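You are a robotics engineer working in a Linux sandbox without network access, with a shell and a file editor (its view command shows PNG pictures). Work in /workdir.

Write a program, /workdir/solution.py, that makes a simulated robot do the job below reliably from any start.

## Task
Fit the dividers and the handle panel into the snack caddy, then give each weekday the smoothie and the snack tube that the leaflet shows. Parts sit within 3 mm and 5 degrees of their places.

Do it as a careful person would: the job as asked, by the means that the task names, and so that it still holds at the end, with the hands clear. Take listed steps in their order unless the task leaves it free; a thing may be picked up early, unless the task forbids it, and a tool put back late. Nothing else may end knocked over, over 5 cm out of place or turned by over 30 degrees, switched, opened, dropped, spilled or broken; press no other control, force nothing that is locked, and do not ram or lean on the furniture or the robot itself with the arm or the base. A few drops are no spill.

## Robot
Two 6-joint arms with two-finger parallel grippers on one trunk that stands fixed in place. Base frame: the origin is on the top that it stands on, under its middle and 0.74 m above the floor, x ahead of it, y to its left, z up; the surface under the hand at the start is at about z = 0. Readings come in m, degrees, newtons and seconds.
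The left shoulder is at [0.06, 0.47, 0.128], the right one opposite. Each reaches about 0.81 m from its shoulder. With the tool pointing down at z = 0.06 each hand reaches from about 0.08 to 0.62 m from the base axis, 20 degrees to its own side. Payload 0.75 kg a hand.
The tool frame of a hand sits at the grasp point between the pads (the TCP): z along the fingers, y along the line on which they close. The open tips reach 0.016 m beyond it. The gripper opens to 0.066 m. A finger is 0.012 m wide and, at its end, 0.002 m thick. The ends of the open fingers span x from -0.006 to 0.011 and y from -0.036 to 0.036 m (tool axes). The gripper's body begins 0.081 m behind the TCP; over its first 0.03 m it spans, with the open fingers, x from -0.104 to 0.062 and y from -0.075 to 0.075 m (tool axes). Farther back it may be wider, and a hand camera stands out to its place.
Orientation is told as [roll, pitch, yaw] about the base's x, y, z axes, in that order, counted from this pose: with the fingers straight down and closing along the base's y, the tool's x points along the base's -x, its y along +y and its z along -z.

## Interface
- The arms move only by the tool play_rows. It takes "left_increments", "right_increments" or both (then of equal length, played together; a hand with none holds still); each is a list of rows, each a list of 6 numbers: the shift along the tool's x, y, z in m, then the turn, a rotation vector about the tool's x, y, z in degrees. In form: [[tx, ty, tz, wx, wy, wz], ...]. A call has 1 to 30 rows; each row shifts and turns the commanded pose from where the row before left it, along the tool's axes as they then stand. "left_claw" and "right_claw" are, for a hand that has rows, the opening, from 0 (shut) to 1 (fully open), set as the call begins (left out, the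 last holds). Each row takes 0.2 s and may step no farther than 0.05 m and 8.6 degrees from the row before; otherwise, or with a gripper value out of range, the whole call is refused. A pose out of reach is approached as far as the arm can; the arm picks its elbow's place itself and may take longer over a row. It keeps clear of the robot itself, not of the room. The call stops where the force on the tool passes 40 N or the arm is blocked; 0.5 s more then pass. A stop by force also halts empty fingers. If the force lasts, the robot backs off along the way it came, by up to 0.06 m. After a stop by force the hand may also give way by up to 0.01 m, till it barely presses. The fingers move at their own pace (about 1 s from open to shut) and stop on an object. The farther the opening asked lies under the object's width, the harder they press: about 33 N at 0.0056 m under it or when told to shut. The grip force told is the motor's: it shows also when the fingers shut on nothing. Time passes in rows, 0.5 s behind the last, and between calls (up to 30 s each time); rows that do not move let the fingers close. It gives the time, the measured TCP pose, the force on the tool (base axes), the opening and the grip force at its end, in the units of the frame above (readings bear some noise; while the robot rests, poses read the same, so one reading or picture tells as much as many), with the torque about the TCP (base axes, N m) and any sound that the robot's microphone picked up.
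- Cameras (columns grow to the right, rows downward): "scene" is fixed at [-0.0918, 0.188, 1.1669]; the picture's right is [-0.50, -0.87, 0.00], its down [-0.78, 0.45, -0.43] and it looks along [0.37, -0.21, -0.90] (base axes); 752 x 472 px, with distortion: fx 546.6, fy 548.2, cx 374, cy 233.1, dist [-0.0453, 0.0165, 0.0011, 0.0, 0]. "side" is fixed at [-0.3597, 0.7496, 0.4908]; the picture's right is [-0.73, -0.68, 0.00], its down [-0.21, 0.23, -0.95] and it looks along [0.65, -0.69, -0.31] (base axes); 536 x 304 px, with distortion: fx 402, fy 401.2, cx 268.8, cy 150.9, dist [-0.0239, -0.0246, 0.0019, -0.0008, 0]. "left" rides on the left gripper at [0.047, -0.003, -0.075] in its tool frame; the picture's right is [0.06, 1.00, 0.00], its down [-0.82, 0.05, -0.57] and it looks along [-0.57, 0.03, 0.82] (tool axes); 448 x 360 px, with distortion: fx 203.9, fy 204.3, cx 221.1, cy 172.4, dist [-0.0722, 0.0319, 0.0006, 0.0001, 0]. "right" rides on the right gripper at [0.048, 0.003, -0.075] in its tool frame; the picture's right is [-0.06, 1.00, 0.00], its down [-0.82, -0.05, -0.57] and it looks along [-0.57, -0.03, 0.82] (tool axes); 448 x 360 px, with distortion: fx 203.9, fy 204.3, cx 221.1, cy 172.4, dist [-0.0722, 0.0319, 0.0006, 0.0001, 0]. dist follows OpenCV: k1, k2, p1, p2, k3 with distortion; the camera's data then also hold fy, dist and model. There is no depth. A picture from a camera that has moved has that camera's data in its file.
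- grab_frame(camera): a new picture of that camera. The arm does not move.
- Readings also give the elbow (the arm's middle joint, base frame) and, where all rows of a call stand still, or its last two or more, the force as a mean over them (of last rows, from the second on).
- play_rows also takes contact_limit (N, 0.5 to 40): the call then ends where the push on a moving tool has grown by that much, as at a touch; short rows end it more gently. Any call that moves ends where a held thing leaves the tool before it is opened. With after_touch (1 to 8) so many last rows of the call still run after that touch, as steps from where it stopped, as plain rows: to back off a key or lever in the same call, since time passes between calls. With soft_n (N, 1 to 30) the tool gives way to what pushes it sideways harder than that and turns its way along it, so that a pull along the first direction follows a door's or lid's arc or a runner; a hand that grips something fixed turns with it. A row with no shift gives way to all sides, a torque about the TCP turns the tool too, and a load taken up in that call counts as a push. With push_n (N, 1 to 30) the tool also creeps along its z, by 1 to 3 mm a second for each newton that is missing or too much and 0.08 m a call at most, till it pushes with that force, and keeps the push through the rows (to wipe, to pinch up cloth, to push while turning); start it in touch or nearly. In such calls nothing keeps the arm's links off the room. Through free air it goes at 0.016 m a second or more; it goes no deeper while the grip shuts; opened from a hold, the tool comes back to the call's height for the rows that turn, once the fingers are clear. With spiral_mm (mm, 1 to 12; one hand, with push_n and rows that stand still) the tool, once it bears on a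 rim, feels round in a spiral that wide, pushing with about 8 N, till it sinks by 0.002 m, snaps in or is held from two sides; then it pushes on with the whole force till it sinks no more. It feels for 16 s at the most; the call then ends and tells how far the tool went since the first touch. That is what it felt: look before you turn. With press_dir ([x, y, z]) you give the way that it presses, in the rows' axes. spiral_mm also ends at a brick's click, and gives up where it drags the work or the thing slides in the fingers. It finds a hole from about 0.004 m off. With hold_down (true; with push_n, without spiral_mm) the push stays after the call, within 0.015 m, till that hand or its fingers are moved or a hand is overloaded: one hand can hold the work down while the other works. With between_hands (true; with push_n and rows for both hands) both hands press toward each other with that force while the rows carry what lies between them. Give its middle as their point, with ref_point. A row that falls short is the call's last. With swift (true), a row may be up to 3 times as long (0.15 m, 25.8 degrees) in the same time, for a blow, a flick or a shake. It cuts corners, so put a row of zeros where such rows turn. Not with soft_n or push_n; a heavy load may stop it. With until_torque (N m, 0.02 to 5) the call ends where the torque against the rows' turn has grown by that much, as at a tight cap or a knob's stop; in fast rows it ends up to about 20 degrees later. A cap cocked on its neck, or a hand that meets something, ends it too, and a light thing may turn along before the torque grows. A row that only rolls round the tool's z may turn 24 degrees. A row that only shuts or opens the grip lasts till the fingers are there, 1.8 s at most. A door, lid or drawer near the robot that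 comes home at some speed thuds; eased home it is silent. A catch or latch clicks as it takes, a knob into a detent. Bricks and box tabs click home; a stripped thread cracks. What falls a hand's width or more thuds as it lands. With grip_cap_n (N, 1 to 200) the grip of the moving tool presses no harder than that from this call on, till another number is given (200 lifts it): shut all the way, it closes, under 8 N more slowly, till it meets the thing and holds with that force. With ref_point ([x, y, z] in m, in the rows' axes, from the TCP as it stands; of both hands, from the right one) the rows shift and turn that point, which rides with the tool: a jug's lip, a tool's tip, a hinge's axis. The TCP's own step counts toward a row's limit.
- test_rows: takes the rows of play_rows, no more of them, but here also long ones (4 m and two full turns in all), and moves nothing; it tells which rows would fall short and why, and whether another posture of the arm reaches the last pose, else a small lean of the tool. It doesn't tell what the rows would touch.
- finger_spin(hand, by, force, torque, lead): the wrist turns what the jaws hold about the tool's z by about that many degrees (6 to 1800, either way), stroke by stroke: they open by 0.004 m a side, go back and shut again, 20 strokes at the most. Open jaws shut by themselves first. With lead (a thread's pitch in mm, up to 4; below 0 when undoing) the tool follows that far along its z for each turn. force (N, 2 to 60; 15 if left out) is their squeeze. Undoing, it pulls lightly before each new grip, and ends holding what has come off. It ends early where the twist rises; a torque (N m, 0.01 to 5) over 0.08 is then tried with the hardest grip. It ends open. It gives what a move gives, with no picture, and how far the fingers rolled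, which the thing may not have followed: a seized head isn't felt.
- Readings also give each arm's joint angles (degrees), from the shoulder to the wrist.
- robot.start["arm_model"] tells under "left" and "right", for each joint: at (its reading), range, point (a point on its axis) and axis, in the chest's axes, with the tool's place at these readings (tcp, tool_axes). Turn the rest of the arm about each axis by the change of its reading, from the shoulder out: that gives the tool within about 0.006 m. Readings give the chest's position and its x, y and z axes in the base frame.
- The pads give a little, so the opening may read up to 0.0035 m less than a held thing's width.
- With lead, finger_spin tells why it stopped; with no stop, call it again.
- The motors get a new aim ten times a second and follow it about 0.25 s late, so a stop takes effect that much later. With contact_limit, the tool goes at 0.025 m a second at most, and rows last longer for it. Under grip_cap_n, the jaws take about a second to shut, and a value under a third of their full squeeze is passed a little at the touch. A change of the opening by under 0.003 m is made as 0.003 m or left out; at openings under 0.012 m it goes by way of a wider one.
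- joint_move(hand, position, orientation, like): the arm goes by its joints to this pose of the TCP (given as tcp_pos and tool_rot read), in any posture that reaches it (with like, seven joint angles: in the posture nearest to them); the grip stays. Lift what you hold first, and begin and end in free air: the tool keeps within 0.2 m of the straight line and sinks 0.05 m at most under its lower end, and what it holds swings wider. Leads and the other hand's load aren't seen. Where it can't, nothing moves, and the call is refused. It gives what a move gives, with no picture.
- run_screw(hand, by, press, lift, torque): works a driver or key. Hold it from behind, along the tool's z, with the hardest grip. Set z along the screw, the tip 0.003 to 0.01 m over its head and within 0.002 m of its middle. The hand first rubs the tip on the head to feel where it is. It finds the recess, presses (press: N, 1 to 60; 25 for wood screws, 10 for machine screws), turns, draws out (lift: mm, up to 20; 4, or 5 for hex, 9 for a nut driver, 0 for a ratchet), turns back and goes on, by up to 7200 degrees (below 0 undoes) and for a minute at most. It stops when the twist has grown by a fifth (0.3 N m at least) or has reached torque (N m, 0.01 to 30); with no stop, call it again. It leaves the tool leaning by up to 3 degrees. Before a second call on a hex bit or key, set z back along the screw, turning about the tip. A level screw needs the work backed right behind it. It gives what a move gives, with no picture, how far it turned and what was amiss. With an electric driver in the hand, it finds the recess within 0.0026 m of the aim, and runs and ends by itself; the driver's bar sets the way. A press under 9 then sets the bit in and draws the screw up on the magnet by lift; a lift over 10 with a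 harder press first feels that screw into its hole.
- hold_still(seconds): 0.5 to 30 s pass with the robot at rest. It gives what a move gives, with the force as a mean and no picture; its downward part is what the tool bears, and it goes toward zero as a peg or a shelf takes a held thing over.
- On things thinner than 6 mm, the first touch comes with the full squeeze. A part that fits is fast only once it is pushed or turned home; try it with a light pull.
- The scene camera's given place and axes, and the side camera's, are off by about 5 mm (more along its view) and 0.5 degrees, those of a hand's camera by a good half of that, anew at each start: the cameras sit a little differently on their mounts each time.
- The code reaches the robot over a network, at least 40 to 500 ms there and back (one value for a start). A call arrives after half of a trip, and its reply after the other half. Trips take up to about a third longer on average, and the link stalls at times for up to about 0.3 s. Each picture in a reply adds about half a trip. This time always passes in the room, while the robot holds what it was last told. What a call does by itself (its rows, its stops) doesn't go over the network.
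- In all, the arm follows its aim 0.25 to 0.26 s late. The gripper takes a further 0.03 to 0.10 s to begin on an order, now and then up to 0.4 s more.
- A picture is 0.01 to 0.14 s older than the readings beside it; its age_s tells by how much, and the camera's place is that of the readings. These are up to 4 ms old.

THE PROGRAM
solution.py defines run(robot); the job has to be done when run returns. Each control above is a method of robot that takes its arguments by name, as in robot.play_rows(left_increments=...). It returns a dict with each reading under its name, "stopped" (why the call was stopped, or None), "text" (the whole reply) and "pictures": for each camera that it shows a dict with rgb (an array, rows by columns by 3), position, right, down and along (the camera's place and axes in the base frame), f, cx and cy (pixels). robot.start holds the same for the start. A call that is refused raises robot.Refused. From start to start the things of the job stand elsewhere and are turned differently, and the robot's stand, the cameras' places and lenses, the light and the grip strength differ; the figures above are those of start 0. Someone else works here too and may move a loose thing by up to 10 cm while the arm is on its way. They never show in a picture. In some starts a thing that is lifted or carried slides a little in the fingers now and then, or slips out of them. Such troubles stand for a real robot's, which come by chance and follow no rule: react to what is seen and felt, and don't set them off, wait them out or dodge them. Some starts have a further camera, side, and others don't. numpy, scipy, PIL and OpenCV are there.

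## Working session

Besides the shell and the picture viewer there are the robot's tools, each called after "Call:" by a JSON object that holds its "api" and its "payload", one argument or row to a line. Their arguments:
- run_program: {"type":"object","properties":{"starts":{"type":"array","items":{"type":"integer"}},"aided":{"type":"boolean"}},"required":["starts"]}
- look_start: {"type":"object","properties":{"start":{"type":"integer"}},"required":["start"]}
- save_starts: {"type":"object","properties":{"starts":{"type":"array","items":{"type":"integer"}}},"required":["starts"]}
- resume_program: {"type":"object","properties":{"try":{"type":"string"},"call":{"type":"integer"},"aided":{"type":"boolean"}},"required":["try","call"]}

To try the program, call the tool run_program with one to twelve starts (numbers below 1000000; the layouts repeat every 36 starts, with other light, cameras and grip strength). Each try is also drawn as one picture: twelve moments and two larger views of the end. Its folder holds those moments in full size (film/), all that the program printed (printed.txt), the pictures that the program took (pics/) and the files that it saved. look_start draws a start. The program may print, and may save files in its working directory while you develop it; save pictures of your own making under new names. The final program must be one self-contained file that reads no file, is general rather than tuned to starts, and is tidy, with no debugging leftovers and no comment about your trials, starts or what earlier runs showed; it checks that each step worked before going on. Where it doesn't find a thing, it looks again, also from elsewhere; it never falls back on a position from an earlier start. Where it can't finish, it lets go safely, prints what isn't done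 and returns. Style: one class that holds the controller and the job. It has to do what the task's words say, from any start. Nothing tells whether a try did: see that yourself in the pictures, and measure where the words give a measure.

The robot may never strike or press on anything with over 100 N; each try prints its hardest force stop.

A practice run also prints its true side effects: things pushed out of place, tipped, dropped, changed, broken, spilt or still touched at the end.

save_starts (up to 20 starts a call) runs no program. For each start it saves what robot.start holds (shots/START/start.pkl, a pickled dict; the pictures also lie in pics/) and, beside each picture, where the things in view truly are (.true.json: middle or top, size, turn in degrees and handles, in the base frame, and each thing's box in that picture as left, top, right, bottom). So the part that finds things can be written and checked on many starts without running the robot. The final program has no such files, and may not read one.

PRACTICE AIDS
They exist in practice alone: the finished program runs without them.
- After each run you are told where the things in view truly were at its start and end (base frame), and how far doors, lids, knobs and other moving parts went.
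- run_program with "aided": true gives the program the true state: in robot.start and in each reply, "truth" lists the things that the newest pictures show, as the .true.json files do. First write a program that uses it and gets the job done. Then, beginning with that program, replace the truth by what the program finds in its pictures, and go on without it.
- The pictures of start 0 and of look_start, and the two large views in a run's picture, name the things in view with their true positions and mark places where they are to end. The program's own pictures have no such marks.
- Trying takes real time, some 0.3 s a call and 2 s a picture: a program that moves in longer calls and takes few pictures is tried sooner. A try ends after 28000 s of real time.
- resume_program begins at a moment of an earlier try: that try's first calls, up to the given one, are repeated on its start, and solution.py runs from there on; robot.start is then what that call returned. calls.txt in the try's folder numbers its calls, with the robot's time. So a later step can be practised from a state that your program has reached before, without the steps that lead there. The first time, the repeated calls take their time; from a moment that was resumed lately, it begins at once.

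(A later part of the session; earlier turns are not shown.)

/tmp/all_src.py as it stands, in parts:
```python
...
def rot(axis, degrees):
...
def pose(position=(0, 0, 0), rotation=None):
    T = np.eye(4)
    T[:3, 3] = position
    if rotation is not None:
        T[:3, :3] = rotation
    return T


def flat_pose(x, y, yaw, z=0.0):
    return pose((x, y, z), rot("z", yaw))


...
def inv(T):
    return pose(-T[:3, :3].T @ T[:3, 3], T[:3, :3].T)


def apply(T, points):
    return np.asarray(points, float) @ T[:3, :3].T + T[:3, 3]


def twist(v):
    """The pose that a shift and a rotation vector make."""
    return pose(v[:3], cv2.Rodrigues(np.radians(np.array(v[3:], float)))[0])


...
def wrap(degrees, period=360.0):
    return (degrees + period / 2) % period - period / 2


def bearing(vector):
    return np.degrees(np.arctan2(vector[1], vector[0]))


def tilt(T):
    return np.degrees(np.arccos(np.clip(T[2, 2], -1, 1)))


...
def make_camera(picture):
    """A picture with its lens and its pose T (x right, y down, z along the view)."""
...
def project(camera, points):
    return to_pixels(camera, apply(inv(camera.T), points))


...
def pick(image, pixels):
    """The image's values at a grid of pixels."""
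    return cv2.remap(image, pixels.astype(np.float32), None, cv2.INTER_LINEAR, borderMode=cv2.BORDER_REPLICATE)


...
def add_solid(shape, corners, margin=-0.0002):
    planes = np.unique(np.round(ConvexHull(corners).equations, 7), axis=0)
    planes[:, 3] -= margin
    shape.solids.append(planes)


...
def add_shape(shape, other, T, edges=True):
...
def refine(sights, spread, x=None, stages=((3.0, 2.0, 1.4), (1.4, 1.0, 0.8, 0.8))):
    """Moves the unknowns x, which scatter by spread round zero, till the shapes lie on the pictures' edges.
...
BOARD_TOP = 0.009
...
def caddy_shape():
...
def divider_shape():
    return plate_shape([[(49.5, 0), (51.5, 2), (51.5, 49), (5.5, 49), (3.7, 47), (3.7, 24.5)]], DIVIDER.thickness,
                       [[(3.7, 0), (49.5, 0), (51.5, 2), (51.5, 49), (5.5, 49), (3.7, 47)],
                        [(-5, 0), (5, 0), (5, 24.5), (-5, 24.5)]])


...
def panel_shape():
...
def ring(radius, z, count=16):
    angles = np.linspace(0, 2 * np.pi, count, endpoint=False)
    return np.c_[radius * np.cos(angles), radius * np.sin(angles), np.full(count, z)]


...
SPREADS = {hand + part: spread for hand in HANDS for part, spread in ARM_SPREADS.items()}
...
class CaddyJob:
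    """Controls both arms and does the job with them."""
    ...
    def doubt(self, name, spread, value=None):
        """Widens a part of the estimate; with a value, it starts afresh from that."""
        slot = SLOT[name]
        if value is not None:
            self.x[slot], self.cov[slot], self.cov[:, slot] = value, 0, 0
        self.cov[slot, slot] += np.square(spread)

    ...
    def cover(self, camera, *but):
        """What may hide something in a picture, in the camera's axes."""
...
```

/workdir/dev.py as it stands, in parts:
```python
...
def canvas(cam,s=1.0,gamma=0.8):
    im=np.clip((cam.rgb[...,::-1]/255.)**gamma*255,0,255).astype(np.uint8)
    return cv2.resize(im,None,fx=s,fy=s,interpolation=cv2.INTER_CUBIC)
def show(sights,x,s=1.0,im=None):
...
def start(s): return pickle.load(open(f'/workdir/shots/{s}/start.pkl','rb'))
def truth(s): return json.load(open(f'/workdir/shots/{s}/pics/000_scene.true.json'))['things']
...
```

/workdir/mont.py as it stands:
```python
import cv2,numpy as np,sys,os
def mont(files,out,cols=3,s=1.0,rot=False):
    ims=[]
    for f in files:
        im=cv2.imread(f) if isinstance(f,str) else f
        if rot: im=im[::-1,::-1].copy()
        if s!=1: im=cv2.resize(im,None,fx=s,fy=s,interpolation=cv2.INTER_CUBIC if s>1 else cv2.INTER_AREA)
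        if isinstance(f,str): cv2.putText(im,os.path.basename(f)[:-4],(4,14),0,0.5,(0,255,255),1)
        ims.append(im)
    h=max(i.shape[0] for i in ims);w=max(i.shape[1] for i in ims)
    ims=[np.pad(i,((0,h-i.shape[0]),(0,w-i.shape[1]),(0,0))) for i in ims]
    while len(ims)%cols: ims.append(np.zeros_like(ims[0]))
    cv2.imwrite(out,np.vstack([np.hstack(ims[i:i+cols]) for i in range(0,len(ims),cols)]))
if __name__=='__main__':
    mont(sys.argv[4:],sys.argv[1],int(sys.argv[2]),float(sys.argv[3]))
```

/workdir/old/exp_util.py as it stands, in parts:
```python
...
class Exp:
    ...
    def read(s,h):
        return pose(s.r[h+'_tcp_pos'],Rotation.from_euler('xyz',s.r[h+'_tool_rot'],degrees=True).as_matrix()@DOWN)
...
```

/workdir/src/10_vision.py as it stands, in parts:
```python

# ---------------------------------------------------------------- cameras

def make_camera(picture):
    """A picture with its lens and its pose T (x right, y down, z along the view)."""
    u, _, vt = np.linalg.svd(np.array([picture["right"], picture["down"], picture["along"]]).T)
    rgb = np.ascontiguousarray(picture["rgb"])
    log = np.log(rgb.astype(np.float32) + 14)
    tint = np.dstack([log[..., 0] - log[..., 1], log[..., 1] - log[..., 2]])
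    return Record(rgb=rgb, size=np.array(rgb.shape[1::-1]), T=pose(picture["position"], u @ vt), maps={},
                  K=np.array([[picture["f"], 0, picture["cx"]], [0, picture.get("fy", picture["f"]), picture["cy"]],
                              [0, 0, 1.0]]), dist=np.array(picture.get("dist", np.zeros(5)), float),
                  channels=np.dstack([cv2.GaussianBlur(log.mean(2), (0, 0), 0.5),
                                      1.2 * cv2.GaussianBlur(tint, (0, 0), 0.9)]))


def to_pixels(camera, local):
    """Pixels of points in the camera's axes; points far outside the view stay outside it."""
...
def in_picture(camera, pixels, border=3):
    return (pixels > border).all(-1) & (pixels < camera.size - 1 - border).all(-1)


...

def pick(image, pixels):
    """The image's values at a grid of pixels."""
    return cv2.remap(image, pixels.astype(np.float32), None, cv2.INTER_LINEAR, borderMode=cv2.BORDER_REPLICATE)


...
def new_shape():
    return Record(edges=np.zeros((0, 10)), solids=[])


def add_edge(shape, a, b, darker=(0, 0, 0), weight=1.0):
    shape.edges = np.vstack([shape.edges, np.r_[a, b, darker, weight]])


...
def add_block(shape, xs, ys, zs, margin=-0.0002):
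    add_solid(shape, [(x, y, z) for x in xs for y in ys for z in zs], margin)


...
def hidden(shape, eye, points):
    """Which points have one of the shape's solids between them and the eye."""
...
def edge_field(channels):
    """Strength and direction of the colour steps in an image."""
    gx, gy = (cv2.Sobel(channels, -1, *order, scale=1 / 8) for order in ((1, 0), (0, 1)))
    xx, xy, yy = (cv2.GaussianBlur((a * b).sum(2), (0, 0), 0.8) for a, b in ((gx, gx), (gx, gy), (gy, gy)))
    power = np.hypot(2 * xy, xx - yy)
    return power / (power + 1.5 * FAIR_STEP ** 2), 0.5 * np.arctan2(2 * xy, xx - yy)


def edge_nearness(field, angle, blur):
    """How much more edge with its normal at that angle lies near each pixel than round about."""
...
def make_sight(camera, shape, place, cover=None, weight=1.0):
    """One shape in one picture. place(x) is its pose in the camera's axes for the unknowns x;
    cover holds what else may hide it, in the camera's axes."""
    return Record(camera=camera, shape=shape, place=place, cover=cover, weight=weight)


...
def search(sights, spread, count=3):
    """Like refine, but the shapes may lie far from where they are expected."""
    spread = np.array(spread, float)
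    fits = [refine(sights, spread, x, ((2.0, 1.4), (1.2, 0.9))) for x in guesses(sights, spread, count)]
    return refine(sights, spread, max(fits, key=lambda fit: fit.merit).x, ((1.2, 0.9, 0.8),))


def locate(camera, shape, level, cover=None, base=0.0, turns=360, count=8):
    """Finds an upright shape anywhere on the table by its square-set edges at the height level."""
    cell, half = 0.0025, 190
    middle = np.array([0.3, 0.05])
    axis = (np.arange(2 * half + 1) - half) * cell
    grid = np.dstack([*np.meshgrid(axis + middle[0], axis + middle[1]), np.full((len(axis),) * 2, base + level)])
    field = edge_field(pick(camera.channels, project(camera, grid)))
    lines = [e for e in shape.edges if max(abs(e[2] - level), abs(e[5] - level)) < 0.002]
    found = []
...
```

```bash
cd /workdir && cat > t18.py <<'E'
from dev import *
from scipy.optimize import least_squares
# hand-picked corners (BL,BR,TR,TL) in the 0.85-scaled montage tiles
C={1:[(217,149),(357,108),(344,6),(180,50)],2:[(901-639,125),(1062-639,123),(1073-639,8),(886-639,14)],20:[(911-639,949-802),(1072-639,944-802),(1082-639,828-802),(899-639,838-802)],5:[(195,556-401),(354,512-401),(343,404-401),(153,452-401)]}
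def sheet(p): return flat_pose(p[0],p[1],p[2]-90)@pose(rotation=rot('x',-p[3]))
ims=[]
for s,px in C.items():
    c=make_camera(start(s)['pictures']['scene']);px=(np.array(px)+0.5)/0.85-0.5
    def cor(p): return apply(sheet(p),[(-p[4]/2,0,0),(p[4]/2,0,0),(p[4]/2,0,p[5]),(-p[4]/2,0,p[5])])
    r=least_squares(lambda p:(project(c,cor(p))-px).ravel(),[0.53,-0.1,0,40,0.42,0.29]);print(s,r.x,r.fun.round(1))
    p=r.x;u=np.arange(-0.24,0.24,0.0006);v=np.arange(0.33,-0.03,-0.0006);U,V=np.meshgrid(u,v)
    im=pick(canvas(c),project(c,apply(sheet(p),np.dstack([U,0*U,V]))))
    for a in np.arange(-0.2,0.21,0.05): im[::5,int((a+0.24)/0.0006)]=(255,0,0)
    for a in np.arange(0,0.31,0.05): im[int((0.33-a)/0.0006),::5]=(255,0,0)
    ims.append(im)
mont(ims,'v/a.jpg',2)
E
python3 t18.py
```

```text
1 [ 0.539 -0.028 -1.109 34.838  0.431  0.295] [ 0.5 -0.4  0.3  0.1 -0.2  0.2 -0.5 -0. ]
2 [ 0.516 -0.102 -4.302 39.734  0.439  0.291] [-2.2  2.  -1.1 -1.9  0.9  0.3  1.9 -0.4]
20 [ 0.511 -0.12   3.923 38.086  0.44   0.297] [-0.9  1.9 -0.4 -1.8  0.3  1.2  0.8 -1.2]
5 [ 0.513  0.043 -8.84  30.287  0.424  0.293] [ 0.4 -0.7  0.6  0.4 -0.4 -0.  -0.5  0.3]
```

View /workdir/v/a.jpg

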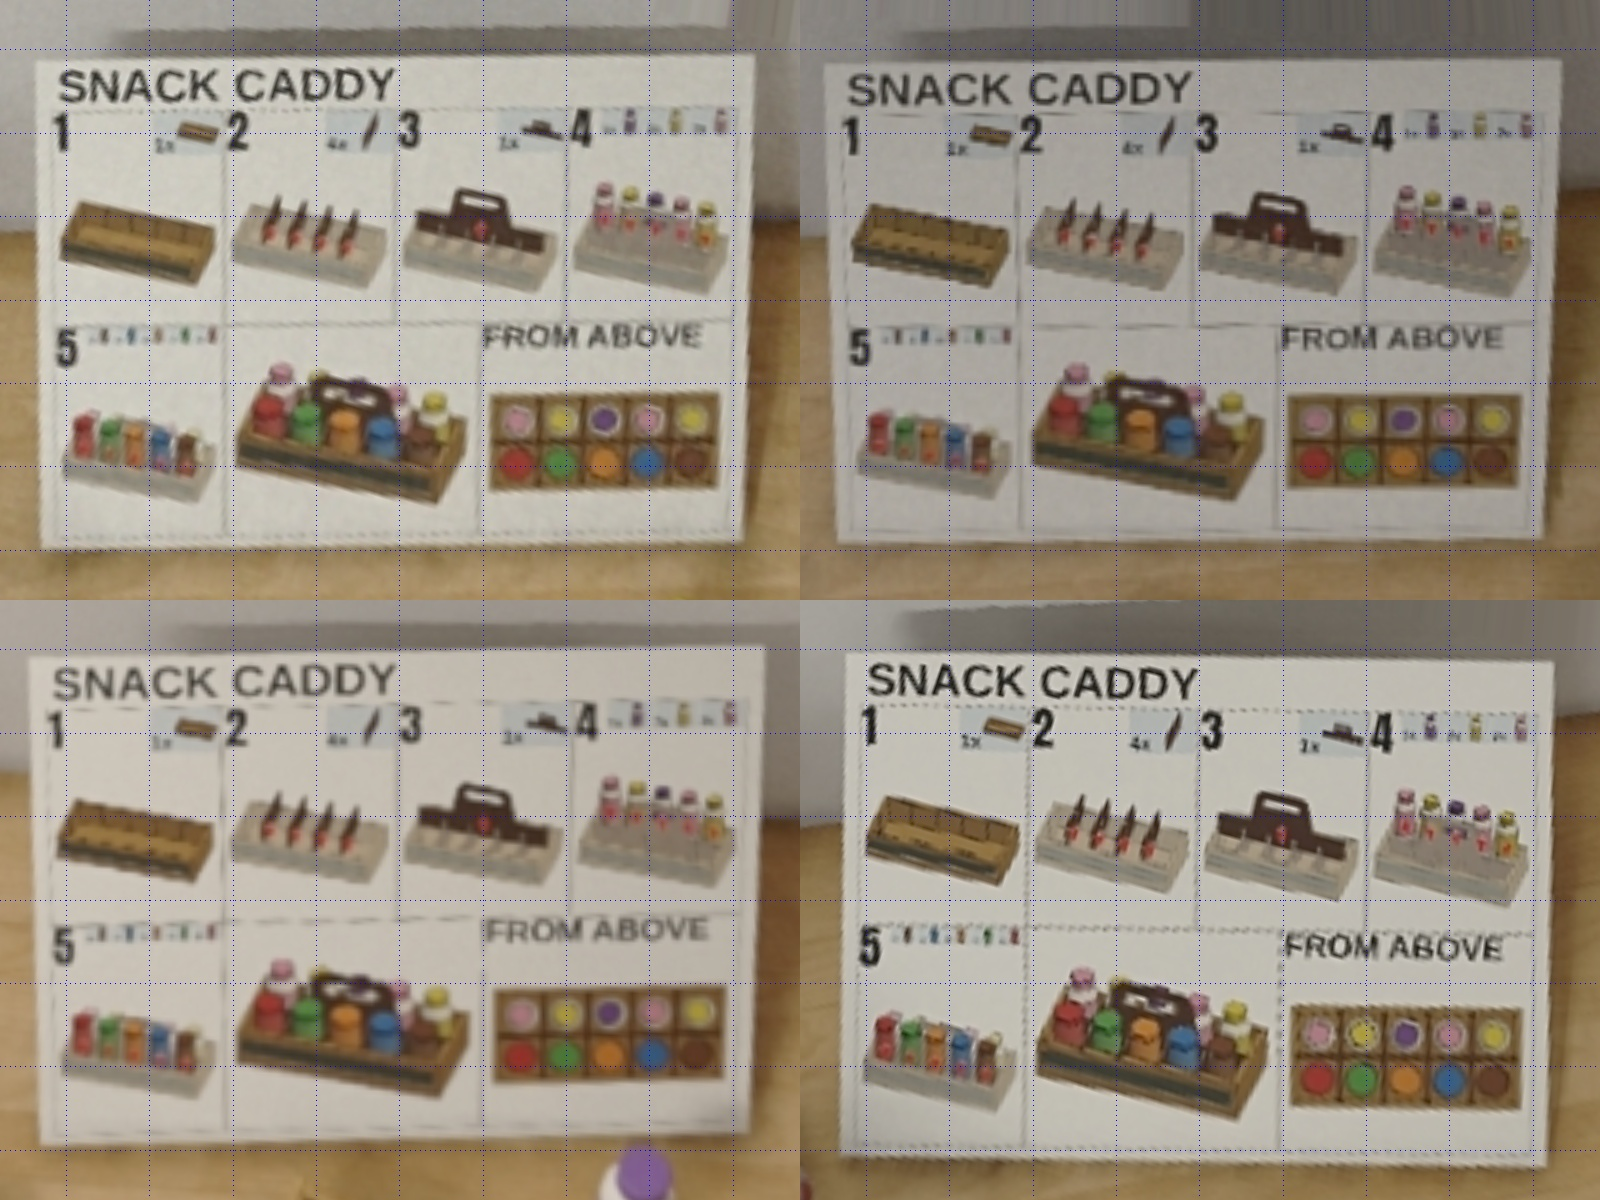

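```bash
cd /workdir && cp -r src old/src_ctx2 && python3 - <<'E'
import re
p='src/10_vision.py';s=open(p).read()
s=s.replace('''    log = np.log(rgb.astype(np.float32) + 14)
    tint = np.dstack([log[..., 0] - log[..., 1], log[..., 1] - log[..., 2]])
''','''    log = np.log(rgb.astype(np.float32) + 14)
    tint = np.dstack([log[..., 0] - log[..., 1], log[..., 1] - log[..., 2]])
''')
s=s.replace('''    """A picture with its lens and its pose T (x right, y down, z along the view)."""''','''    """A picture with its lens and its pose T (x right, y down, z along the view).
    Its channels are brightness, red against green and green against blue, all logarithmic."""''')
s=s.replace('''def pick(image, pixels):''','''def top_view(camera, level, cover=None):
    """A grid of places at the height level, the picture's channels there, and which of them it shows."""
    grid = np.dstack([*np.meshgrid(np.arange(-0.25, 0.85, CELL), np.arange(-0.8, 0.8, CELL), indexing="ij")])
    grid = np.dstack([grid, np.full(grid.shape[:2], level)])
    local = apply(inv(camera.T), grid)
    pixels = to_pixels(camera, local)
    shown = in_picture(camera, pixels) & (local[..., 2] > 0.02)
    if cover:
        coarse = local[2::4, 2::4]
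        covered = hidden(cover, np.zeros(3), coarse.reshape(-1, 3)).reshape(coarse.shape[:2])
        shown &= cv2.resize(covered.astype(np.uint8), shown.shape[::-1]) == 0
    return grid, pick(camera.channels, pixels), shown


def pick(image, pixels):''')
s=s.replace('''# ---------------------------------------------------------------- cameras
''','''# ---------------------------------------------------------------- cameras

CELL = 0.0025

''')
a=s.index('def locate(')
s=s[:a]+'''def locate(camera, shape, level, cover=None, turns=360, count=8):
    """Finds an upright shape anywhere on the table by its square-set edges at the height level."""
    grid, channels, shown = top_view(camera, level, cover)
    power, angle = edge_field(channels)
    lines = [e for e in shape.edges if max(abs(e[2] - level), abs(e[5] - level)) < 0.002]
    rim, found = 76, []
    for yaw in np.arange(0, 90, 3.0):
        maps = [edge_nearness((power * shown, angle), np.radians(90 * k - yaw), 1.4) for k in (0, 1)]
        for quarter in range(turns // 90):
            R, total = rot("z", yaw + 90 * quarter), np.zeros(np.subtract(shown.shape, 2 * rim), np.float32)
            for e in lines:
                run = e[3:6] - e[:3]
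                steps, nearness = int(np.linalg.norm(run) / 0.012), maps[(quarter + (abs(run[1]) > abs(run[0]))) % 2]
                for k in range(steps):
                    i, j = np.round((R @ (e[:3] + run * (k + 0.5) / steps))[:2] / CELL).astype(int) + rim
                    total += nearness[i:i + total.shape[0], j:j + total.shape[1]]
            for _ in range(2):
                i, j = np.unravel_index(total.argmax(), total.shape)
                found.append((total[i, j], *grid[i + rim, j + rim, :2], yaw + 90 * quarter))
                cv2.circle(total, (int(j), int(i)), 8, -1.0, -1)
    tried, best = [], None
    for _, x, y, yaw in sorted(found, reverse=True):
        if len(tried) < count and all(np.hypot(x - a, y - b) > 0.012 or abs(wrap(yaw - c, turns)) > 8
                                      for a, b, c in tried):
            tried.append((x, y, yaw))
            sight = make_sight(camera, shape, lambda v: inv(camera.T) @ flat_pose(*v[:3] + (x, y, yaw), v[3]), cover)
            fit = search([sight], (0.005, 0.005, 2.0, 0.006), 2)
            if best is None or fit.merit > best.merit:
                best, fit.place = fit, fit.x[:3] + (x, y, yaw)
    return best
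'''
open(p,'w').write(s)
E
cat > src/30_scene.py <<'E'


# ---------------------------------------------------------------- table and leaflet
# The leaflet's axes: x along its lower edge, z up the sheet. PLAN is the frame of its "from above" picture.

SHEET, SHEET_LEAN, PLAN = (0.21, 0.297), 33.0, (0.054, 0.188, 0.033, 0.092)


def table_colour(camera, cover=None):
    grid, channels, shown = top_view(camera, 0.0, cover)
    return np.median(channels[shown & (abs(grid[..., :2] - (0.3, 0)) < (0.3, 0.55)).all(-1)], axis=0)


def table_ends(camera, cover):
    """The x of the table's far edge and the y of its right edge, along which the walls stand."""
    grid, channels, shown = top_view(camera, 0.0, cover)
    tint = (channels - table_colour(camera, cover))[..., 1:].sum(2)
    grey = np.where(shown, (tint < -0.3) * 1.0 - (tint > -0.15), 0)
    far = np.cumsum(grey[::-1, abs(grid[0, :, 1]) < 0.55].mean(1) - 0.35).argmax()
    right = np.cumsum(grey[abs(grid[:, 0, 0] - 0.3) < 0.3].mean(0) - 0.1).argmax()
    return grid[-1 - far, 0, 0], grid[0, right, 1]


def sheet_pose(x, y, yaw, lean):
    return flat_pose(x, y, yaw) @ pose(rotation=rot("x", -lean))


@lru_cache(None)
def leaflet_shape():
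    shape = new_shape()
    for (x0, x1, z0, z1), inward, weight in (((-SHEET[0], SHEET[0], 0, SHEET[1]), -1, 1), (PLAN, 1, 2)):
        corners = np.array([(x0, 0, z0), (x1, 0, z0), (x1, 0, z1), (x0, 0, z1)])
        for a, b in zip(corners, np.roll(corners, -1, 0)):
            add_edge(shape, a, b, inward * (corners.mean(0) - (a + b) / 2), weight)
    add_block(shape, (-SHEET[0], SHEET[0]), (0.001, 0.004), (0, SHEET[1]))
    return shape


def find_leaflet(camera, cover, ends):
    """The leaflet's pose, from the lower edge of the largest white patch on the table; or None."""
    grid, channels, shown = top_view(camera, 0.0, cover)
    relative = channels - table_colour(camera, cover)
    paper = shown & (relative[..., 0] > 0) & (relative[..., 1:].sum(2) < -0.25) & (grid[..., 0] < ends[0] - 0.02)
    paper &= (grid[..., 0] > 0) & (abs(grid[..., 1]) < 0.55)
    count, labels, stats, _ = cv2.connectedComponentsWithStats(cv2.erode(paper.astype(np.uint8), np.ones((3, 3))))
    if count < 2:
        return None
    patch = grid[labels == 1 + stats[1:, cv2.CC_STAT_AREA].argmax()]
    starts = []
    for yaw in np.arange(-135, -44, 1.5):
        local = patch @ rot("z", yaw)
        for level in np.percentile(local[:, 1], (0.2, 1.5)):
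            along = local[abs(local[:, 1] - level - 0.004) < 0.006, 0]
            starts.append((len(along), yaw, rot("z", yaw) @ (np.mean(along), level - 0.004, 0)))
    _, yaw, (x, y, _) = max(starts, key=lambda start: start[0])
    start = np.array([x, y, yaw, SHEET_LEAN])
    sight = make_sight(camera, leaflet_shape(), lambda v: inv(camera.T) @ sheet_pose(*start + v[:4]) @ pose((0, v[4], 0)), cover)
    fit = search([sight], (0.008, 0.025, 2.0, 2.0, 0.008))
    T = sheet_pose(*start + fit.x[:4]) @ pose((0, fit.x[4], 0))
    return Record(T=T, fit=fit, x=start + fit.x[:4])
E
cat > t19.py <<'E'
from dev import *
def job(s):
    class R: start=start(s)
    j=CaddyJob(R);c=make_camera(R.start['pictures']['scene']);c.name='scene camera'
    j.doubt('caddy',(0,0,0),(2,2,0));j.doubt('rack',(0,0,0),(2,2,0))
    return j,c
if __name__=='__main__':
  ims=[];X=[]
  for s in range(36):
    j,c=job(s);cv=j.cover(c);t=time.time()
    e=table_ends(c,cv);L=find_leaflet(c,cv,e)
    def sh(p):
        global SHEET,PLAN
        return p
    print(s,np.round(e,3),L.x,L.fit.x[4].round(4),'%.2f'%L.fit.score,'%.1fs'%(time.time()-t))
    si=make_sight(c,leaflet_shape(),lambda v:inv(c.T)@L.T,cv)
    u=project(c,L.T[:3,3]).astype(int)
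    if s%3==0: ims.append(show([si],np.zeros(1),1.3)[:280,max(0,int(u[0]*1.3)-230):][:,:460])
  mont(ims,'v/a.jpg',4)
E
python3 t19.py
```

```text
0 [ 0.76 -0.64] [  0.537  -0.081 -80.761  31.11 ] -0.0352 0.86 0.4s
1 [ 0.765 -0.8  ] [  0.556  -0.024 -90.427  30.954] -0.0232 0.87 0.4s
2 [ 0.753 -0.8  ] [  0.543  -0.097 -93.818  31.357] -0.033 0.88 0.4s
3 [ 0.758 -0.8  ] [  0.526  -0.062 -83.01   31.412] -0.0229 0.87 0.4s
4 [ 0.755 -0.653] [  0.528   0.011 -83.274  31.037] -0.0254 0.91 0.4s
5 [ 0.75  -0.635] [  0.52    0.045 -99.64   31.15 ] -0.019 0.88 0.3s
6 [ 0.753 -0.73 ] [  0.508  -0.097 -91.803  31.411] -0.0211 0.89 0.3s
7 [ 0.745 -0.8  ] [  0.499  -0.052 -90.725  30.941] -0.0158 0.83 0.4s
8 [ 0.75  -0.653] [  0.505   0.011 -85.936  31.244] -0.0194 0.88 0.4s
9 [ 0.705 -0.668] [  0.491   0.009 -87.059  31.422] -0.0309 0.87 0.3s
10 [ 0.753 -0.658] [  0.532  -0.048 -93.036  31.022] -0.0301 0.87 0.3s
11 [ 0.703 -0.8  ] [  0.48   -0.124 -83.304  31.263] -0.0238 0.87 0.3s
12 [ 0.755 -0.658] [  0.498  -0.014 -87.126  31.488] -0.0404 0.88 0.3s
13 [ 0.748 -0.8  ] [  0.543  -0.038 -88.442  31.619] -0.0258 0.87 0.4s
14 [ 0.753 -0.79 ] [  0.512  -0.007 -91.955  31.245] -0.0171 0.89 0.4s
15 [ 0.753 -0.638] [  0.531  -0.059 -85.273  31.087] -0.0155 0.85 0.4s
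16 [ 0.748 -0.628] [  0.527  -0.026 -92.395  31.41 ] -0.0285 0.88 0.3s
17 [ 0.735 -0.8  ] [  0.505  -0.106 -94.934  31.575] -0.0177 0.88 0.4s
18 [ 0.735 -0.78 ] [  0.483  -0.152 -88.995  31.203] -0.005 0.85 0.3s
19 [ 0.748 -0.643] [  0.514  -0.001 -88.143  30.935] -0.0154 0.90 0.3s
20 [ 0.773 -0.8  ] [  0.547  -0.112 -84.774  31.055] -0.0507 0.85 0.3s
21 [ 0.735 -0.65 ] [  0.503  -0.056 -92.93   31.622] -0.0215 0.89 0.4s
22 [ 0.753 -0.8  ] [  0.547  -0.064 -86.752  31.102] -0.0265 0.89 0.3s
23 [ 0.75  -0.648] [  0.491   0.009 -91.188  30.914] -0.0104 0.91 0.3s
24 [ 0.76  -0.645] [  0.536  -0.009 -94.541  31.165] -0.0294 0.88 0.3s
25 [ 0.748 -0.65 ] [  0.522  -0.08  -87.582  31.4  ] -0.0287 0.87 0.4s
26 [ 0.748 -0.635] [  0.536  -0.019 -90.847  31.048] -0.0106 0.88 0.3s
27 [ 0.753 -0.76 ] [  0.513  -0.076 -89.07   31.376] -0.0292 0.87 0.3s
28 [ 0.748 -0.648] [  0.53   -0.049 -93.576  31.843] -0.0176 0.88 0.3s
29 [ 0.76 -0.8 ] [  0.54    0.046 -94.723  30.807] -0.0458 0.84 0.3s
30 [ 0.745 -0.645] [  0.482  -0.077 -90.543  31.596] -0.0175 0.85 0.3s
31 [ 0.755 -0.8  ] [  0.525  -0.063 -92.277  30.969] -0.0189 0.84 0.3s
32 [ 0.758 -0.655] [  0.528  -0.005 -97.96   30.917] -0.0195 0.88 0.3s
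33 [ 0.753 -0.653] [  0.541   0.006 -91.715  31.152] -0.0184 0.89 0.4s
34 [ 0.74  -0.643] [  0.51   -0.133 -94.635  31.292] -0.0033 0.88 0.4s
35 [ 0.745 -0.733] [  0.518  -0.159 -89.     30.774] -0.0105 0.85 0.4s
```

View /workdir/v/a.jpg

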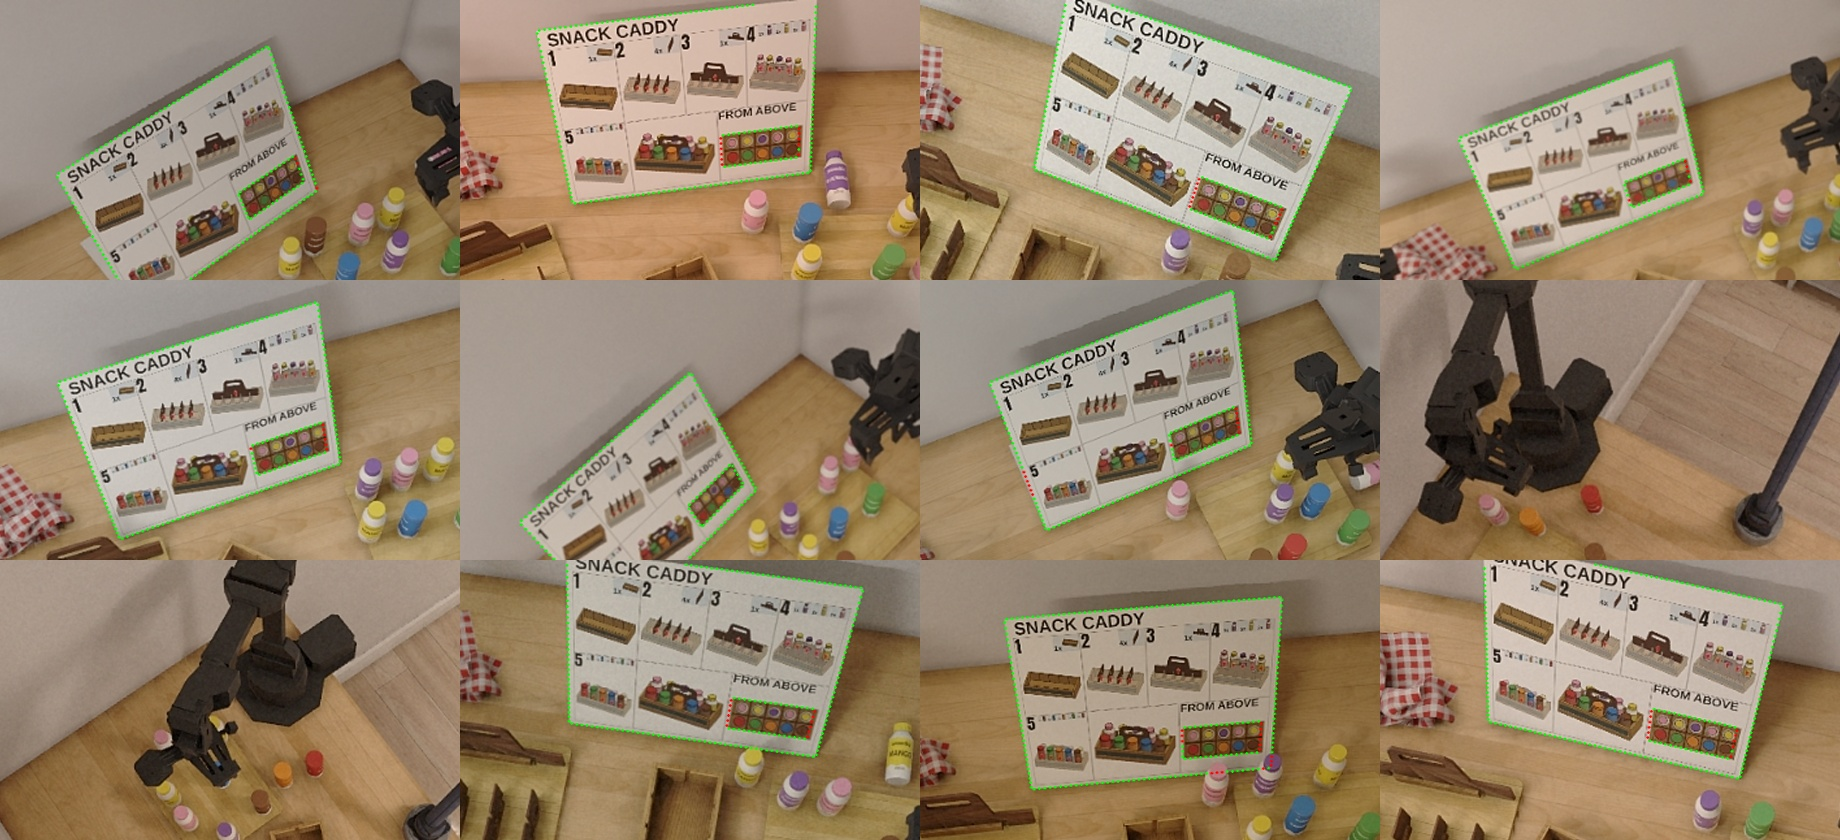

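```bash
cd /workdir && python3 - <<'E'
p='src/30_scene.py';s=open(p).read()
a=s.index('    tint = (channels - table_colour');b=s.index('def sheet_pose')
s=s[:a]+'''    tint, shown = channels[..., 1:].sum(2), cv2.erode(shown.astype(np.uint8), np.ones((5, 5)))
    far, right = (np.clip(cv2.Sobel(tint, -1, *order, ksize=5, scale=1 / 128), -0.04, 0.04) * shown for order in ((0, 1), (1, 0)))
    xs, ys = grid[:, 0, 0], grid[0, :, 1]
    return xs[(far[:, abs(ys) < 0.55].sum(1) * (xs > 0.4)).argmin()], ys[(right[xs > 0].sum(0) * (ys < -0.5)).argmax()]


'''+s[b:]
open(p,'w').write(s)
E
cat > t20.py <<'E'
from t19 import *
import dev
S=[]
for s in range(36):
    j,c=job(s);cv=j.cover(c);e=table_ends(c,cv);print(np.round(e,3),end=' ');S.append((c,cv,find_leaflet(c,cv,e).T))
def ev(sheet,plan):
    dev.SHEET,dev.PLAN=sheet,plan;leaflet_shape.cache_clear();sc=[];z=[];ln=[]
    for c,cv,T in S[::2]:
        f=refine([make_sight(c,leaflet_shape(),lambda v:inv(c.T)@T@twist(v),cv)],(0.01,0.03,0.01,2,1,2),None,((2.5,1.4),(1,0.7,0.5)));sc.append(f.score);U=T@twist(f.x);z.append(U[2,3]);ln.append(tilt(U))
    return np.mean(sc),np.mean(z),np.std(z),np.mean(ln)
p=np.array([0.21,0.297,0.054,0.188,0.033,0.092])
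print()
for it in range(2):
  for i in range(1,6):
    ds=np.array([-2,-1,0,1,2])*(0.001 if it==0 else 0.0004);r=[ev(tuple((p+d*np.eye(6)[i])[:2]),tuple((p+d*np.eye(6)[i])[2:])) for d in ds]
    k=np.argmax([a[0] for a in r]);p[i]+=ds[k];print(i,np.round([a[0] for a in r],3),p[i],np.round(r[k],4))
print(p*1000)
E
python3 t20.py
```

```text
[ 0.51  -0.638] [ 0.765 -0.625] [ 0.75  -0.505] [ 0.748 -0.525] [ 0.753 -0.658] [ 0.5   -0.628] [ 0.748 -0.5  ] [ 0.748 -0.655] [ 0.743 -0.65 ] [ 0.7   -0.505] [ 0.508 -0.653] [ 0.705 -0.5  ] [ 0.745 -0.655] [ 0.745 -0.65 ] [ 0.505 -0.663] [ 0.75  -0.635] [ 0.745 -0.628] [ 0.733 -0.658] [ 0.733 -0.638] [ 0.74  -0.638] [ 0.765 -0.665] [ 0.485 -0.64 ] [ 0.743 -0.65 ] [ 0.748 -0.645] [ 0.755 -0.648] [ 0.748 -0.65 ] [ 0.745 -0.625] [ 0.5   -0.655] [ 0.5  -0.64] [ 0.763 -0.518] [ 0.75 -0.64] [ 0.745 -0.648] [ 0.748 -0.653] [ 0.745 -0.63 ] [ 0.495 -0.64 ] [ 0.738 -0.5  ] 
1 [0.622 0.637 0.646 0.648 0.645] 0.298 [ 0.648  0.01   0.009 30.781]
2 [0.648 0.648 0.648 0.651 0.665] 0.056 [ 0.665  0.009  0.009 30.797]
3 [0.667 0.666 0.665 0.665 0.667] 0.186 [ 0.667  0.009  0.009 30.791]
4 [0.613 0.643 0.667 0.675 0.66 ] 0.034 [ 0.674  0.009  0.009 30.841]
5 [0.617 0.65  0.675 0.671 0.64 ] 0.092 [ 0.674  0.009  0.009 30.841]
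1 [0.675 0.675 0.675 0.674 0.672] 0.2976 [ 0.675  0.01   0.009 30.956]
2 [0.664 0.669 0.675 0.682 0.687] 0.0568 [ 0.687  0.01   0.009 30.933]
3 [0.688 0.687 0.687 0.687 0.686] 0.1852 [ 0.688  0.01   0.009 30.911]
4 [0.684 0.688 0.688 0.684 0.678] 0.034 [ 0.688  0.01   0.009 30.911]
5 [0.673 0.682 0.688 0.689 0.683] 0.0924 [ 0.689  0.01   0.009 30.922]
[210.  297.6  56.8 185.2  34.   92.4]
```

```bash
cd /workdir && cat > src/25_items.py <<'E'


# ---------------------------------------------------------------- smoothies and tubes
# An item's axes: z from the middle of its foot to its cap. Each band has z and radius at both ends, and is white or not.

SMOOTHIE = Record(name="smoothie", height=0.1, radius=0.0196, rings=((0.003, 0.0196), (0.0703, 0.0196), (0.0873, 0.0138)),
                  bands=((0.003, 0.0196, 0.021, 0.0196, True), (0.021, 0.0196, 0.0703, 0.0196, False),
                         (0.0703, 0.0196, 0.0873, 0.0136, True), (0.0873, 0.0138, 0.0998, 0.0139, False)))
TUBE = Record(name="tube", height=0.082, radius=0.0182, rings=((0.002, 0.018),),
              bands=((0.002, 0.018, 0.012, 0.018, True), (0.012, 0.018, 0.072, 0.018, False),
                     (0.072, 0.0184, 0.0818, 0.0184, False)))


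def round_shape(size, eye=None):
    """An item with its outline as seen from the eye; without an eye, with edges all over it."""
    shape = new_shape()
    for bands in (size.bands[:-1], size.bands[-1:]):
        add_solid(shape, np.vstack([ring(band[k + 1], band[k], 12) for band in bands for k in (0, 2)]))
    for z, radius in size.rings + (size.bands[-1][2:4],):
        corners = ring(1.006 * radius, z, 24)
        for a, b in zip(corners, np.roll(corners, -1, 0)):
            add_edge(shape, a, b, weight=1.0 if z > 0.01 else 0.5)
    for z0, r0, z1, r1, _ in size.bands:
        if eye is None:
            angles = np.arange(0, 360, 22.5)
        else:
            grazing = (r0 + (r1 - r0) / (z1 - z0) * (eye[2] - z0)) / max(np.hypot(eye[0], eye[1]), 1e-6)
            angles = bearing(eye) + np.degrees(np.arccos(grazing)) * np.array([-1, 1]) if abs(grazing) < 0.97 else ()
        for angle in angles:
            add_edge(shape, *(rot("z", angle) @ (r, 0, z) for z, r in ((z0, r0), (z1, r1))))
    return shape
E
cat > t21.py <<'E'
from t19 import *
def item_pose(t):
    size=SMOOTHIE if 'smoo' in t['name'] else TUBE
    return size,pose(np.array(t['centre'])-(0,0,size.height/2))
def calibrated(s):
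    j,c=job(s);sh=new_shape()
    for t in truth(s):
        n=t['name']
        if 'caddy' in n: add_shape(sh,caddy_shape(),flat_pose(*t['centre'][:2],t['yaw']))
        elif n=='divider' or 'panel' in n: add_shape(sh,divider_shape() if n=='divider' else panel_shape(),flat_pose(*t['centre'][:2],t['yaw'],BOARD_TOP))
        elif t['tilt']<3:
            size,T=item_pose(t);add_shape(sh,round_shape(size,apply(inv(T),c.T[:3,3])),T)
    cv=j.cover(c)
    f=search([make_sight(c,sh,lambda v:inv(c.T@twist(v)),cv)],SPREADS['scene']);c.T=c.T@twist(f.x)
    return j,c,cv,sh,f
if __name__=='__main__':
  R=[];B=[]
  for s in range(36):
    j,c,cv,sh,f=calibrated(s);add_shape(cv,sh,inv(c.T),False)
    row=[]
    for a,b,d in (((0.75,-0.6,0),(0.75,0.5,0),(1,0,0)),((-0.05,-0.6,0),(-0.05,0.5,0),(1,0,0)),((0,-0.645,0),(0.7,-0.645,0),(0,1,0)),((0,0.555,0),(0.7,0.555,0),(0,1,0))):
        e=new_shape();add_edge(e,a,b);g=search([make_sight(c,e,lambda v:inv(c.T)@pose(v[0]*np.array(d))@flat_pose(0,0,v[1]),cv)],(0.015,0.2));row+=[np.dot(a,d)+g.x[0]]
    R.append(row)
    def bs(w,h):
        e=new_shape();cs=[(-w,-h),(w,-h),(w,h),(-w,h)]
        for a,b in zip(cs,cs[1:]+cs[:1]): add_edge(e,(*a,BOARD_TOP),(*b,BOARD_TOP))
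        return e
    g=search([make_sight(c,bs(0.11,0.13),lambda v:inv(c.T)@flat_pose(0.335+v[0],-0.345+v[1],v[2])@np.diag([1+v[3],1+v[4],1,1]),cv)],(0.01,0.01,4,0.02,0.02))
    print(s,'%.2f'%f.score,np.round(row,3),np.round(g.x[:3]+(0.335,-0.345,0),3),np.round((1+g.x[3:])*(0.11,0.13),4),'%.2f'%g.score)
  print(np.median(R,0),np.percentile(R,(15,85),axis=0))
E
python3 t21.py
```

```text
0 0.78 [ 0.747 -0.053 -0.647  0.555] [ 0.333 -0.347 -0.334] [0.11  0.131] 0.71
1 0.74 [ 0.747 -0.052 -0.648  0.553] [ 0.333 -0.347 -0.177] [0.109 0.131] 0.75
2 0.74 [ 0.746 -0.052 -0.645  0.553] [ 0.34  -0.348  0.087] [0.116 0.131] 0.72
3 0.79 [ 0.745 -0.053 -0.645  0.553] [ 0.332 -0.348 -0.172] [0.11  0.131] 0.72
4 0.80 [ 0.747 -0.052 -0.648  0.552] [ 0.333 -0.347  0.186] [0.11  0.131] 0.75
5 0.77 [ 0.747 -0.052 -0.648  0.553] [ 0.333 -0.348  0.176] [0.109 0.131] 0.79
6 0.78 [ 0.746 -0.052 -0.645  0.553] [ 0.339 -0.348 -0.027] [0.116 0.131] 0.81
7 0.76 [ 0.712 -0.052 -0.648  0.552] [ 0.34  -0.347  0.283] [0.116 0.13 ] 0.73
8 0.72 [ 0.747 -0.052 -0.648  0.553] [ 0.334 -0.347  0.003] [0.111 0.131] 0.77
9 0.71 [ 0.696 -0.104 -0.649  0.555] [ 0.337 -0.347  0.873] [0.111 0.132] 0.44
10 0.73 [ 0.712 -0.052 -0.648  0.553] [ 0.333 -0.348  0.179] [0.109 0.131] 0.80
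11 0.75 [ 0.696 -0.102 -0.645  0.553] [ 0.337 -0.348  0.002] [0.11  0.131] 0.56
12 0.74 [ 0.746 -0.053 -0.648  0.553] [ 0.333 -0.347 -0.071] [0.109 0.13 ] 0.73
13 0.76 [ 0.746 -0.053 -0.648  0.555] [ 0.334 -0.348  0.163] [0.11 0.13] 0.78
14 0.74 [ 0.746 -0.053 -0.647  0.554] [ 0.333 -0.347 -0.162] [0.109 0.131] 0.61
15 0.70 [ 0.746 -0.053 -0.648  0.555] [ 0.332 -0.348 -0.057] [0.108 0.131] 0.67
16 0.76 [ 0.747 -0.054 -0.649  0.552] [ 0.333 -0.348 -0.096] [0.109 0.131] 0.77
17 0.76 [ 0.747 -0.052 -0.649  0.552] [ 0.317 -0.348  0.12 ] [0.112 0.131] 0.71
18 0.77 [ 0.747 -0.052 -0.649  0.553] [ 0.34  -0.348 -0.041] [0.116 0.131] 0.82
19 0.71 [ 0.747 -0.053 -0.647  0.552] [ 0.332 -0.349  0.105] [0.11  0.131] 0.73
20 0.71 [ 0.745 -0.052 -0.648  0.553] [ 0.333 -0.349  0.956] [0.109 0.131] 0.74
21 0.75 [ 0.75  -0.052 -0.648  0.552] [ 0.333 -0.348  0.28 ] [0.11 0.13] 0.71
22 0.77 [ 0.747 -0.053 -0.647  0.553] [ 0.333 -0.348  0.227] [0.109 0.131] 0.81
23 0.77 [ 0.748 -0.052 -0.648  0.553] [ 0.333 -0.346 -0.098] [0.109 0.132] 0.72
24 0.75 [ 0.747 -0.052 -0.648  0.555] [ 0.332 -0.349 -0.476] [0.109 0.131] 0.75
25 0.73 [ 0.745 -0.054 -0.649  0.553] [ 0.331 -0.348  0.19 ] [0.111 0.131] 0.75
26 0.75 [ 0.746 -0.053 -0.647  0.554] [ 0.332 -0.348  0.144] [0.109 0.13 ] 0.80
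27 0.73 [ 0.747 -0.052 -0.649  0.553] [ 0.333 -0.348 -0.143] [0.11  0.131] 0.79
28 0.75 [ 0.745 -0.053 -0.647  0.552] [ 0.345 -0.355  5.394] [0.109 0.13 ] 0.73
29 0.70 [ 0.746 -0.053 -0.645  0.554] [ 0.335 -0.347  0.176] [0.111 0.131] 0.73
30 0.77 [ 0.745 -0.053 -0.65   0.552] [ 0.339 -0.348 -0.083] [0.115 0.131] 0.76
31 0.74 [ 0.746 -0.053 -0.646  0.553] [ 0.332 -0.348 -0.183] [0.109 0.131] 0.73
32 0.72 [ 0.745 -0.054 -0.648  0.553] [ 0.333 -0.348  0.192] [0.109 0.131] 0.75
33 0.77 [ 0.746 -0.052 -0.647  0.554] [ 0.333 -0.348  0.103] [0.109 0.131] 0.87
34 0.75 [ 0.748 -0.053 -0.649  0.553] [ 0.332 -0.348  0.183] [0.109 0.131] 0.84
35 0.78 [ 0.747 -0.053 -0.644  0.556] [ 0.339 -0.346 -2.59 ] [0.11 0.13] 0.68
[ 0.746 -0.053 -0.648  0.553] [[ 0.745 -0.053 -0.649  0.552]
 [ 0.747 -0.052 -0.645  0.555]]
```

```bash
cd /workdir && cat > t20.py <<'E'
from t21 import *
import dev
dev.PLAN=(0.058,0.196,0.034,0.0935);dev.SHEET=(0.21,0.2976);dev.SHEET_LEAN=31
S=[]
for s in range(0,36,2):
    j,c,cv,sh,f=calibrated(s);add_shape(cv,sh,inv(c.T),False);S.append((c,cv,find_leaflet(c,cv,(0.72,-0.64)).T))
def ev(sheet,plan):
    dev.SHEET,dev.PLAN=sheet,plan;leaflet_shape.cache_clear();sc=[];z=[];ln=[]
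    for c,cv,T in S:
        f=refine([make_sight(c,leaflet_shape(),lambda v:inv(c.T)@T@twist(v),cv)],(0.01,0.03,0.01,2,1,2),None,((2.5,1.4),(1,0.7,0.5)));sc.append(f.score);U=T@twist(f.x);z.append(U[2,3]);ln.append(tilt(U))
    return np.mean(sc),np.mean(z),np.std(z),np.mean(ln)
p=np.array([*dev.SHEET,*dev.PLAN])
for it in range(2):
  for i in range(1,6):
    ds=np.array([-2,-1,0,1,2])*(0.001 if it==0 else 0.0004);r=[ev(tuple((p+d*np.eye(6)[i])[:2]),tuple((p+d*np.eye(6)[i])[2:])) for d in ds]
    k=np.argmax([a[0] for a in r]);p[i]+=ds[k];print(i,np.round([a[0] for a in r],3),p[i],np.round(r[k],4))
print(p*1000)
D=[]
for c,cv,T in S:
    f=refine([make_sight(c,leaflet_shape(),lambda v:inv(c.T)@T@twist(v),cv)],(0.01,0.03,0.01,2,1,2),None,((2.5,1.4),(1,0.7,0.5)));U=T@twist(f.x)
    w=np.percentile(pick(c.channels,project(c,apply(U,np.array([[(x,0,z) for x in np.arange(-0.2,0.2,0.01) for z in(0.015,0.12)]]))))[0],50,axis=0)
    k=(p[3]-p[2])/0.264
    D.append(pick(c.channels,project(c,apply(U,np.array([[((p[2]+p[3])/2+k*x,0,(p[4]+p[5])/2+k*y) for x in(-.1,-.05,0,.05,.1)] for y in(.026,-.026)]))))-w)
    print((table_colour(c,cv)-w).round(2),end=' ')
print();print(np.median(D,0).reshape(-1,3));print(np.std(D,0).reshape(-1,3))
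E
python3 t20.py; python3 - <<'E'
import os;os.chdir('/workdir')
from dev import *
mont([canvas(make_camera(start(s)['pictures']['scene']),0.85,0.9) for s in (21,24,9,11,18,35)],'v/a.jpg',3)
E
```

```text
1 [0.81  0.84  0.866 0.887 0.9  ] 0.2996 [ 0.9    0.009  0.002 30.688]
2 [0.88  0.898 0.9   0.883 0.86 ] 0.058 [ 0.9    0.009  0.002 30.688]
3 [0.939 0.919 0.9   0.898 0.898] 0.194 [ 0.939  0.01   0.001 30.681]
4 [0.864 0.909 0.939 0.94  0.911] 0.035 [ 0.94   0.01   0.001 30.769]
5 [0.879 0.925 0.94  0.912 0.858] 0.0935 [ 0.94   0.01   0.001 30.769]
1 [0.929 0.935 0.94  0.943 0.944] 0.3004 [ 0.944  0.009  0.001 30.514]
2 [0.942 0.945 0.944 0.94  0.933] 0.057600000000000005 [ 0.945  0.009  0.001 30.517]
3 [0.95  0.949 0.945 0.938 0.929] 0.1932 [ 0.95   0.009  0.001 30.506]
4 [0.952 0.954 0.95  0.941 0.929] 0.034600000000000006 [ 0.954  0.009  0.001 30.471]
5 [0.94  0.95  0.954 0.95  0.94 ] 0.0935 [ 0.954  0.009  0.001 30.471]
[210.  300.4  57.6 193.2  34.6  93.5]
[-0.39  0.19  0.38] [-0.36  0.18  0.31] [-0.3   0.19  0.34] [-0.32  0.18  0.3 ] [-0.31  0.19  0.31] [-0.4   0.19  0.35] [-0.33  0.18  0.31] [-0.38  0.19  0.38] [-0.42  0.19  0.39] [-0.33  0.18  0.31] [-0.34  0.19  0.33] [-0.38  0.18  0.32] [-0.44  0.19  0.39] [-0.4   0.19  0.32] [-0.4   0.19  0.33] [-0.4   0.19  0.42] [-0.38  0.18  0.3 ] [-0.43  0.19  0.37] 
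[[-0.351  0.371 -0.106]
 [-0.503  0.105  0.955]
 [-0.808  0.381 -0.525]
 [-0.372  0.381 -0.106]
 [-0.521  0.099  0.938]
 [-1.033  1.173  0.109]
 [-0.899 -0.556  0.804]
 [-0.779  0.528  0.939]
 [-0.828 -0.573 -0.455]
 [-1.171  0.512  0.35 ]]
[[0.047 0.026 0.023]
 [0.033 0.006 0.115]
 [0.075 0.037 0.087]
 [0.048 0.034 0.023]
 [0.057 0.01  0.117]
 [0.106 0.374 0.05 ]
 [0.105 0.142 0.185]
 [0.055 0.053 0.08 ]
 [0.071 0.082 0.065]
 [0.08  0.025 0.036]]
```

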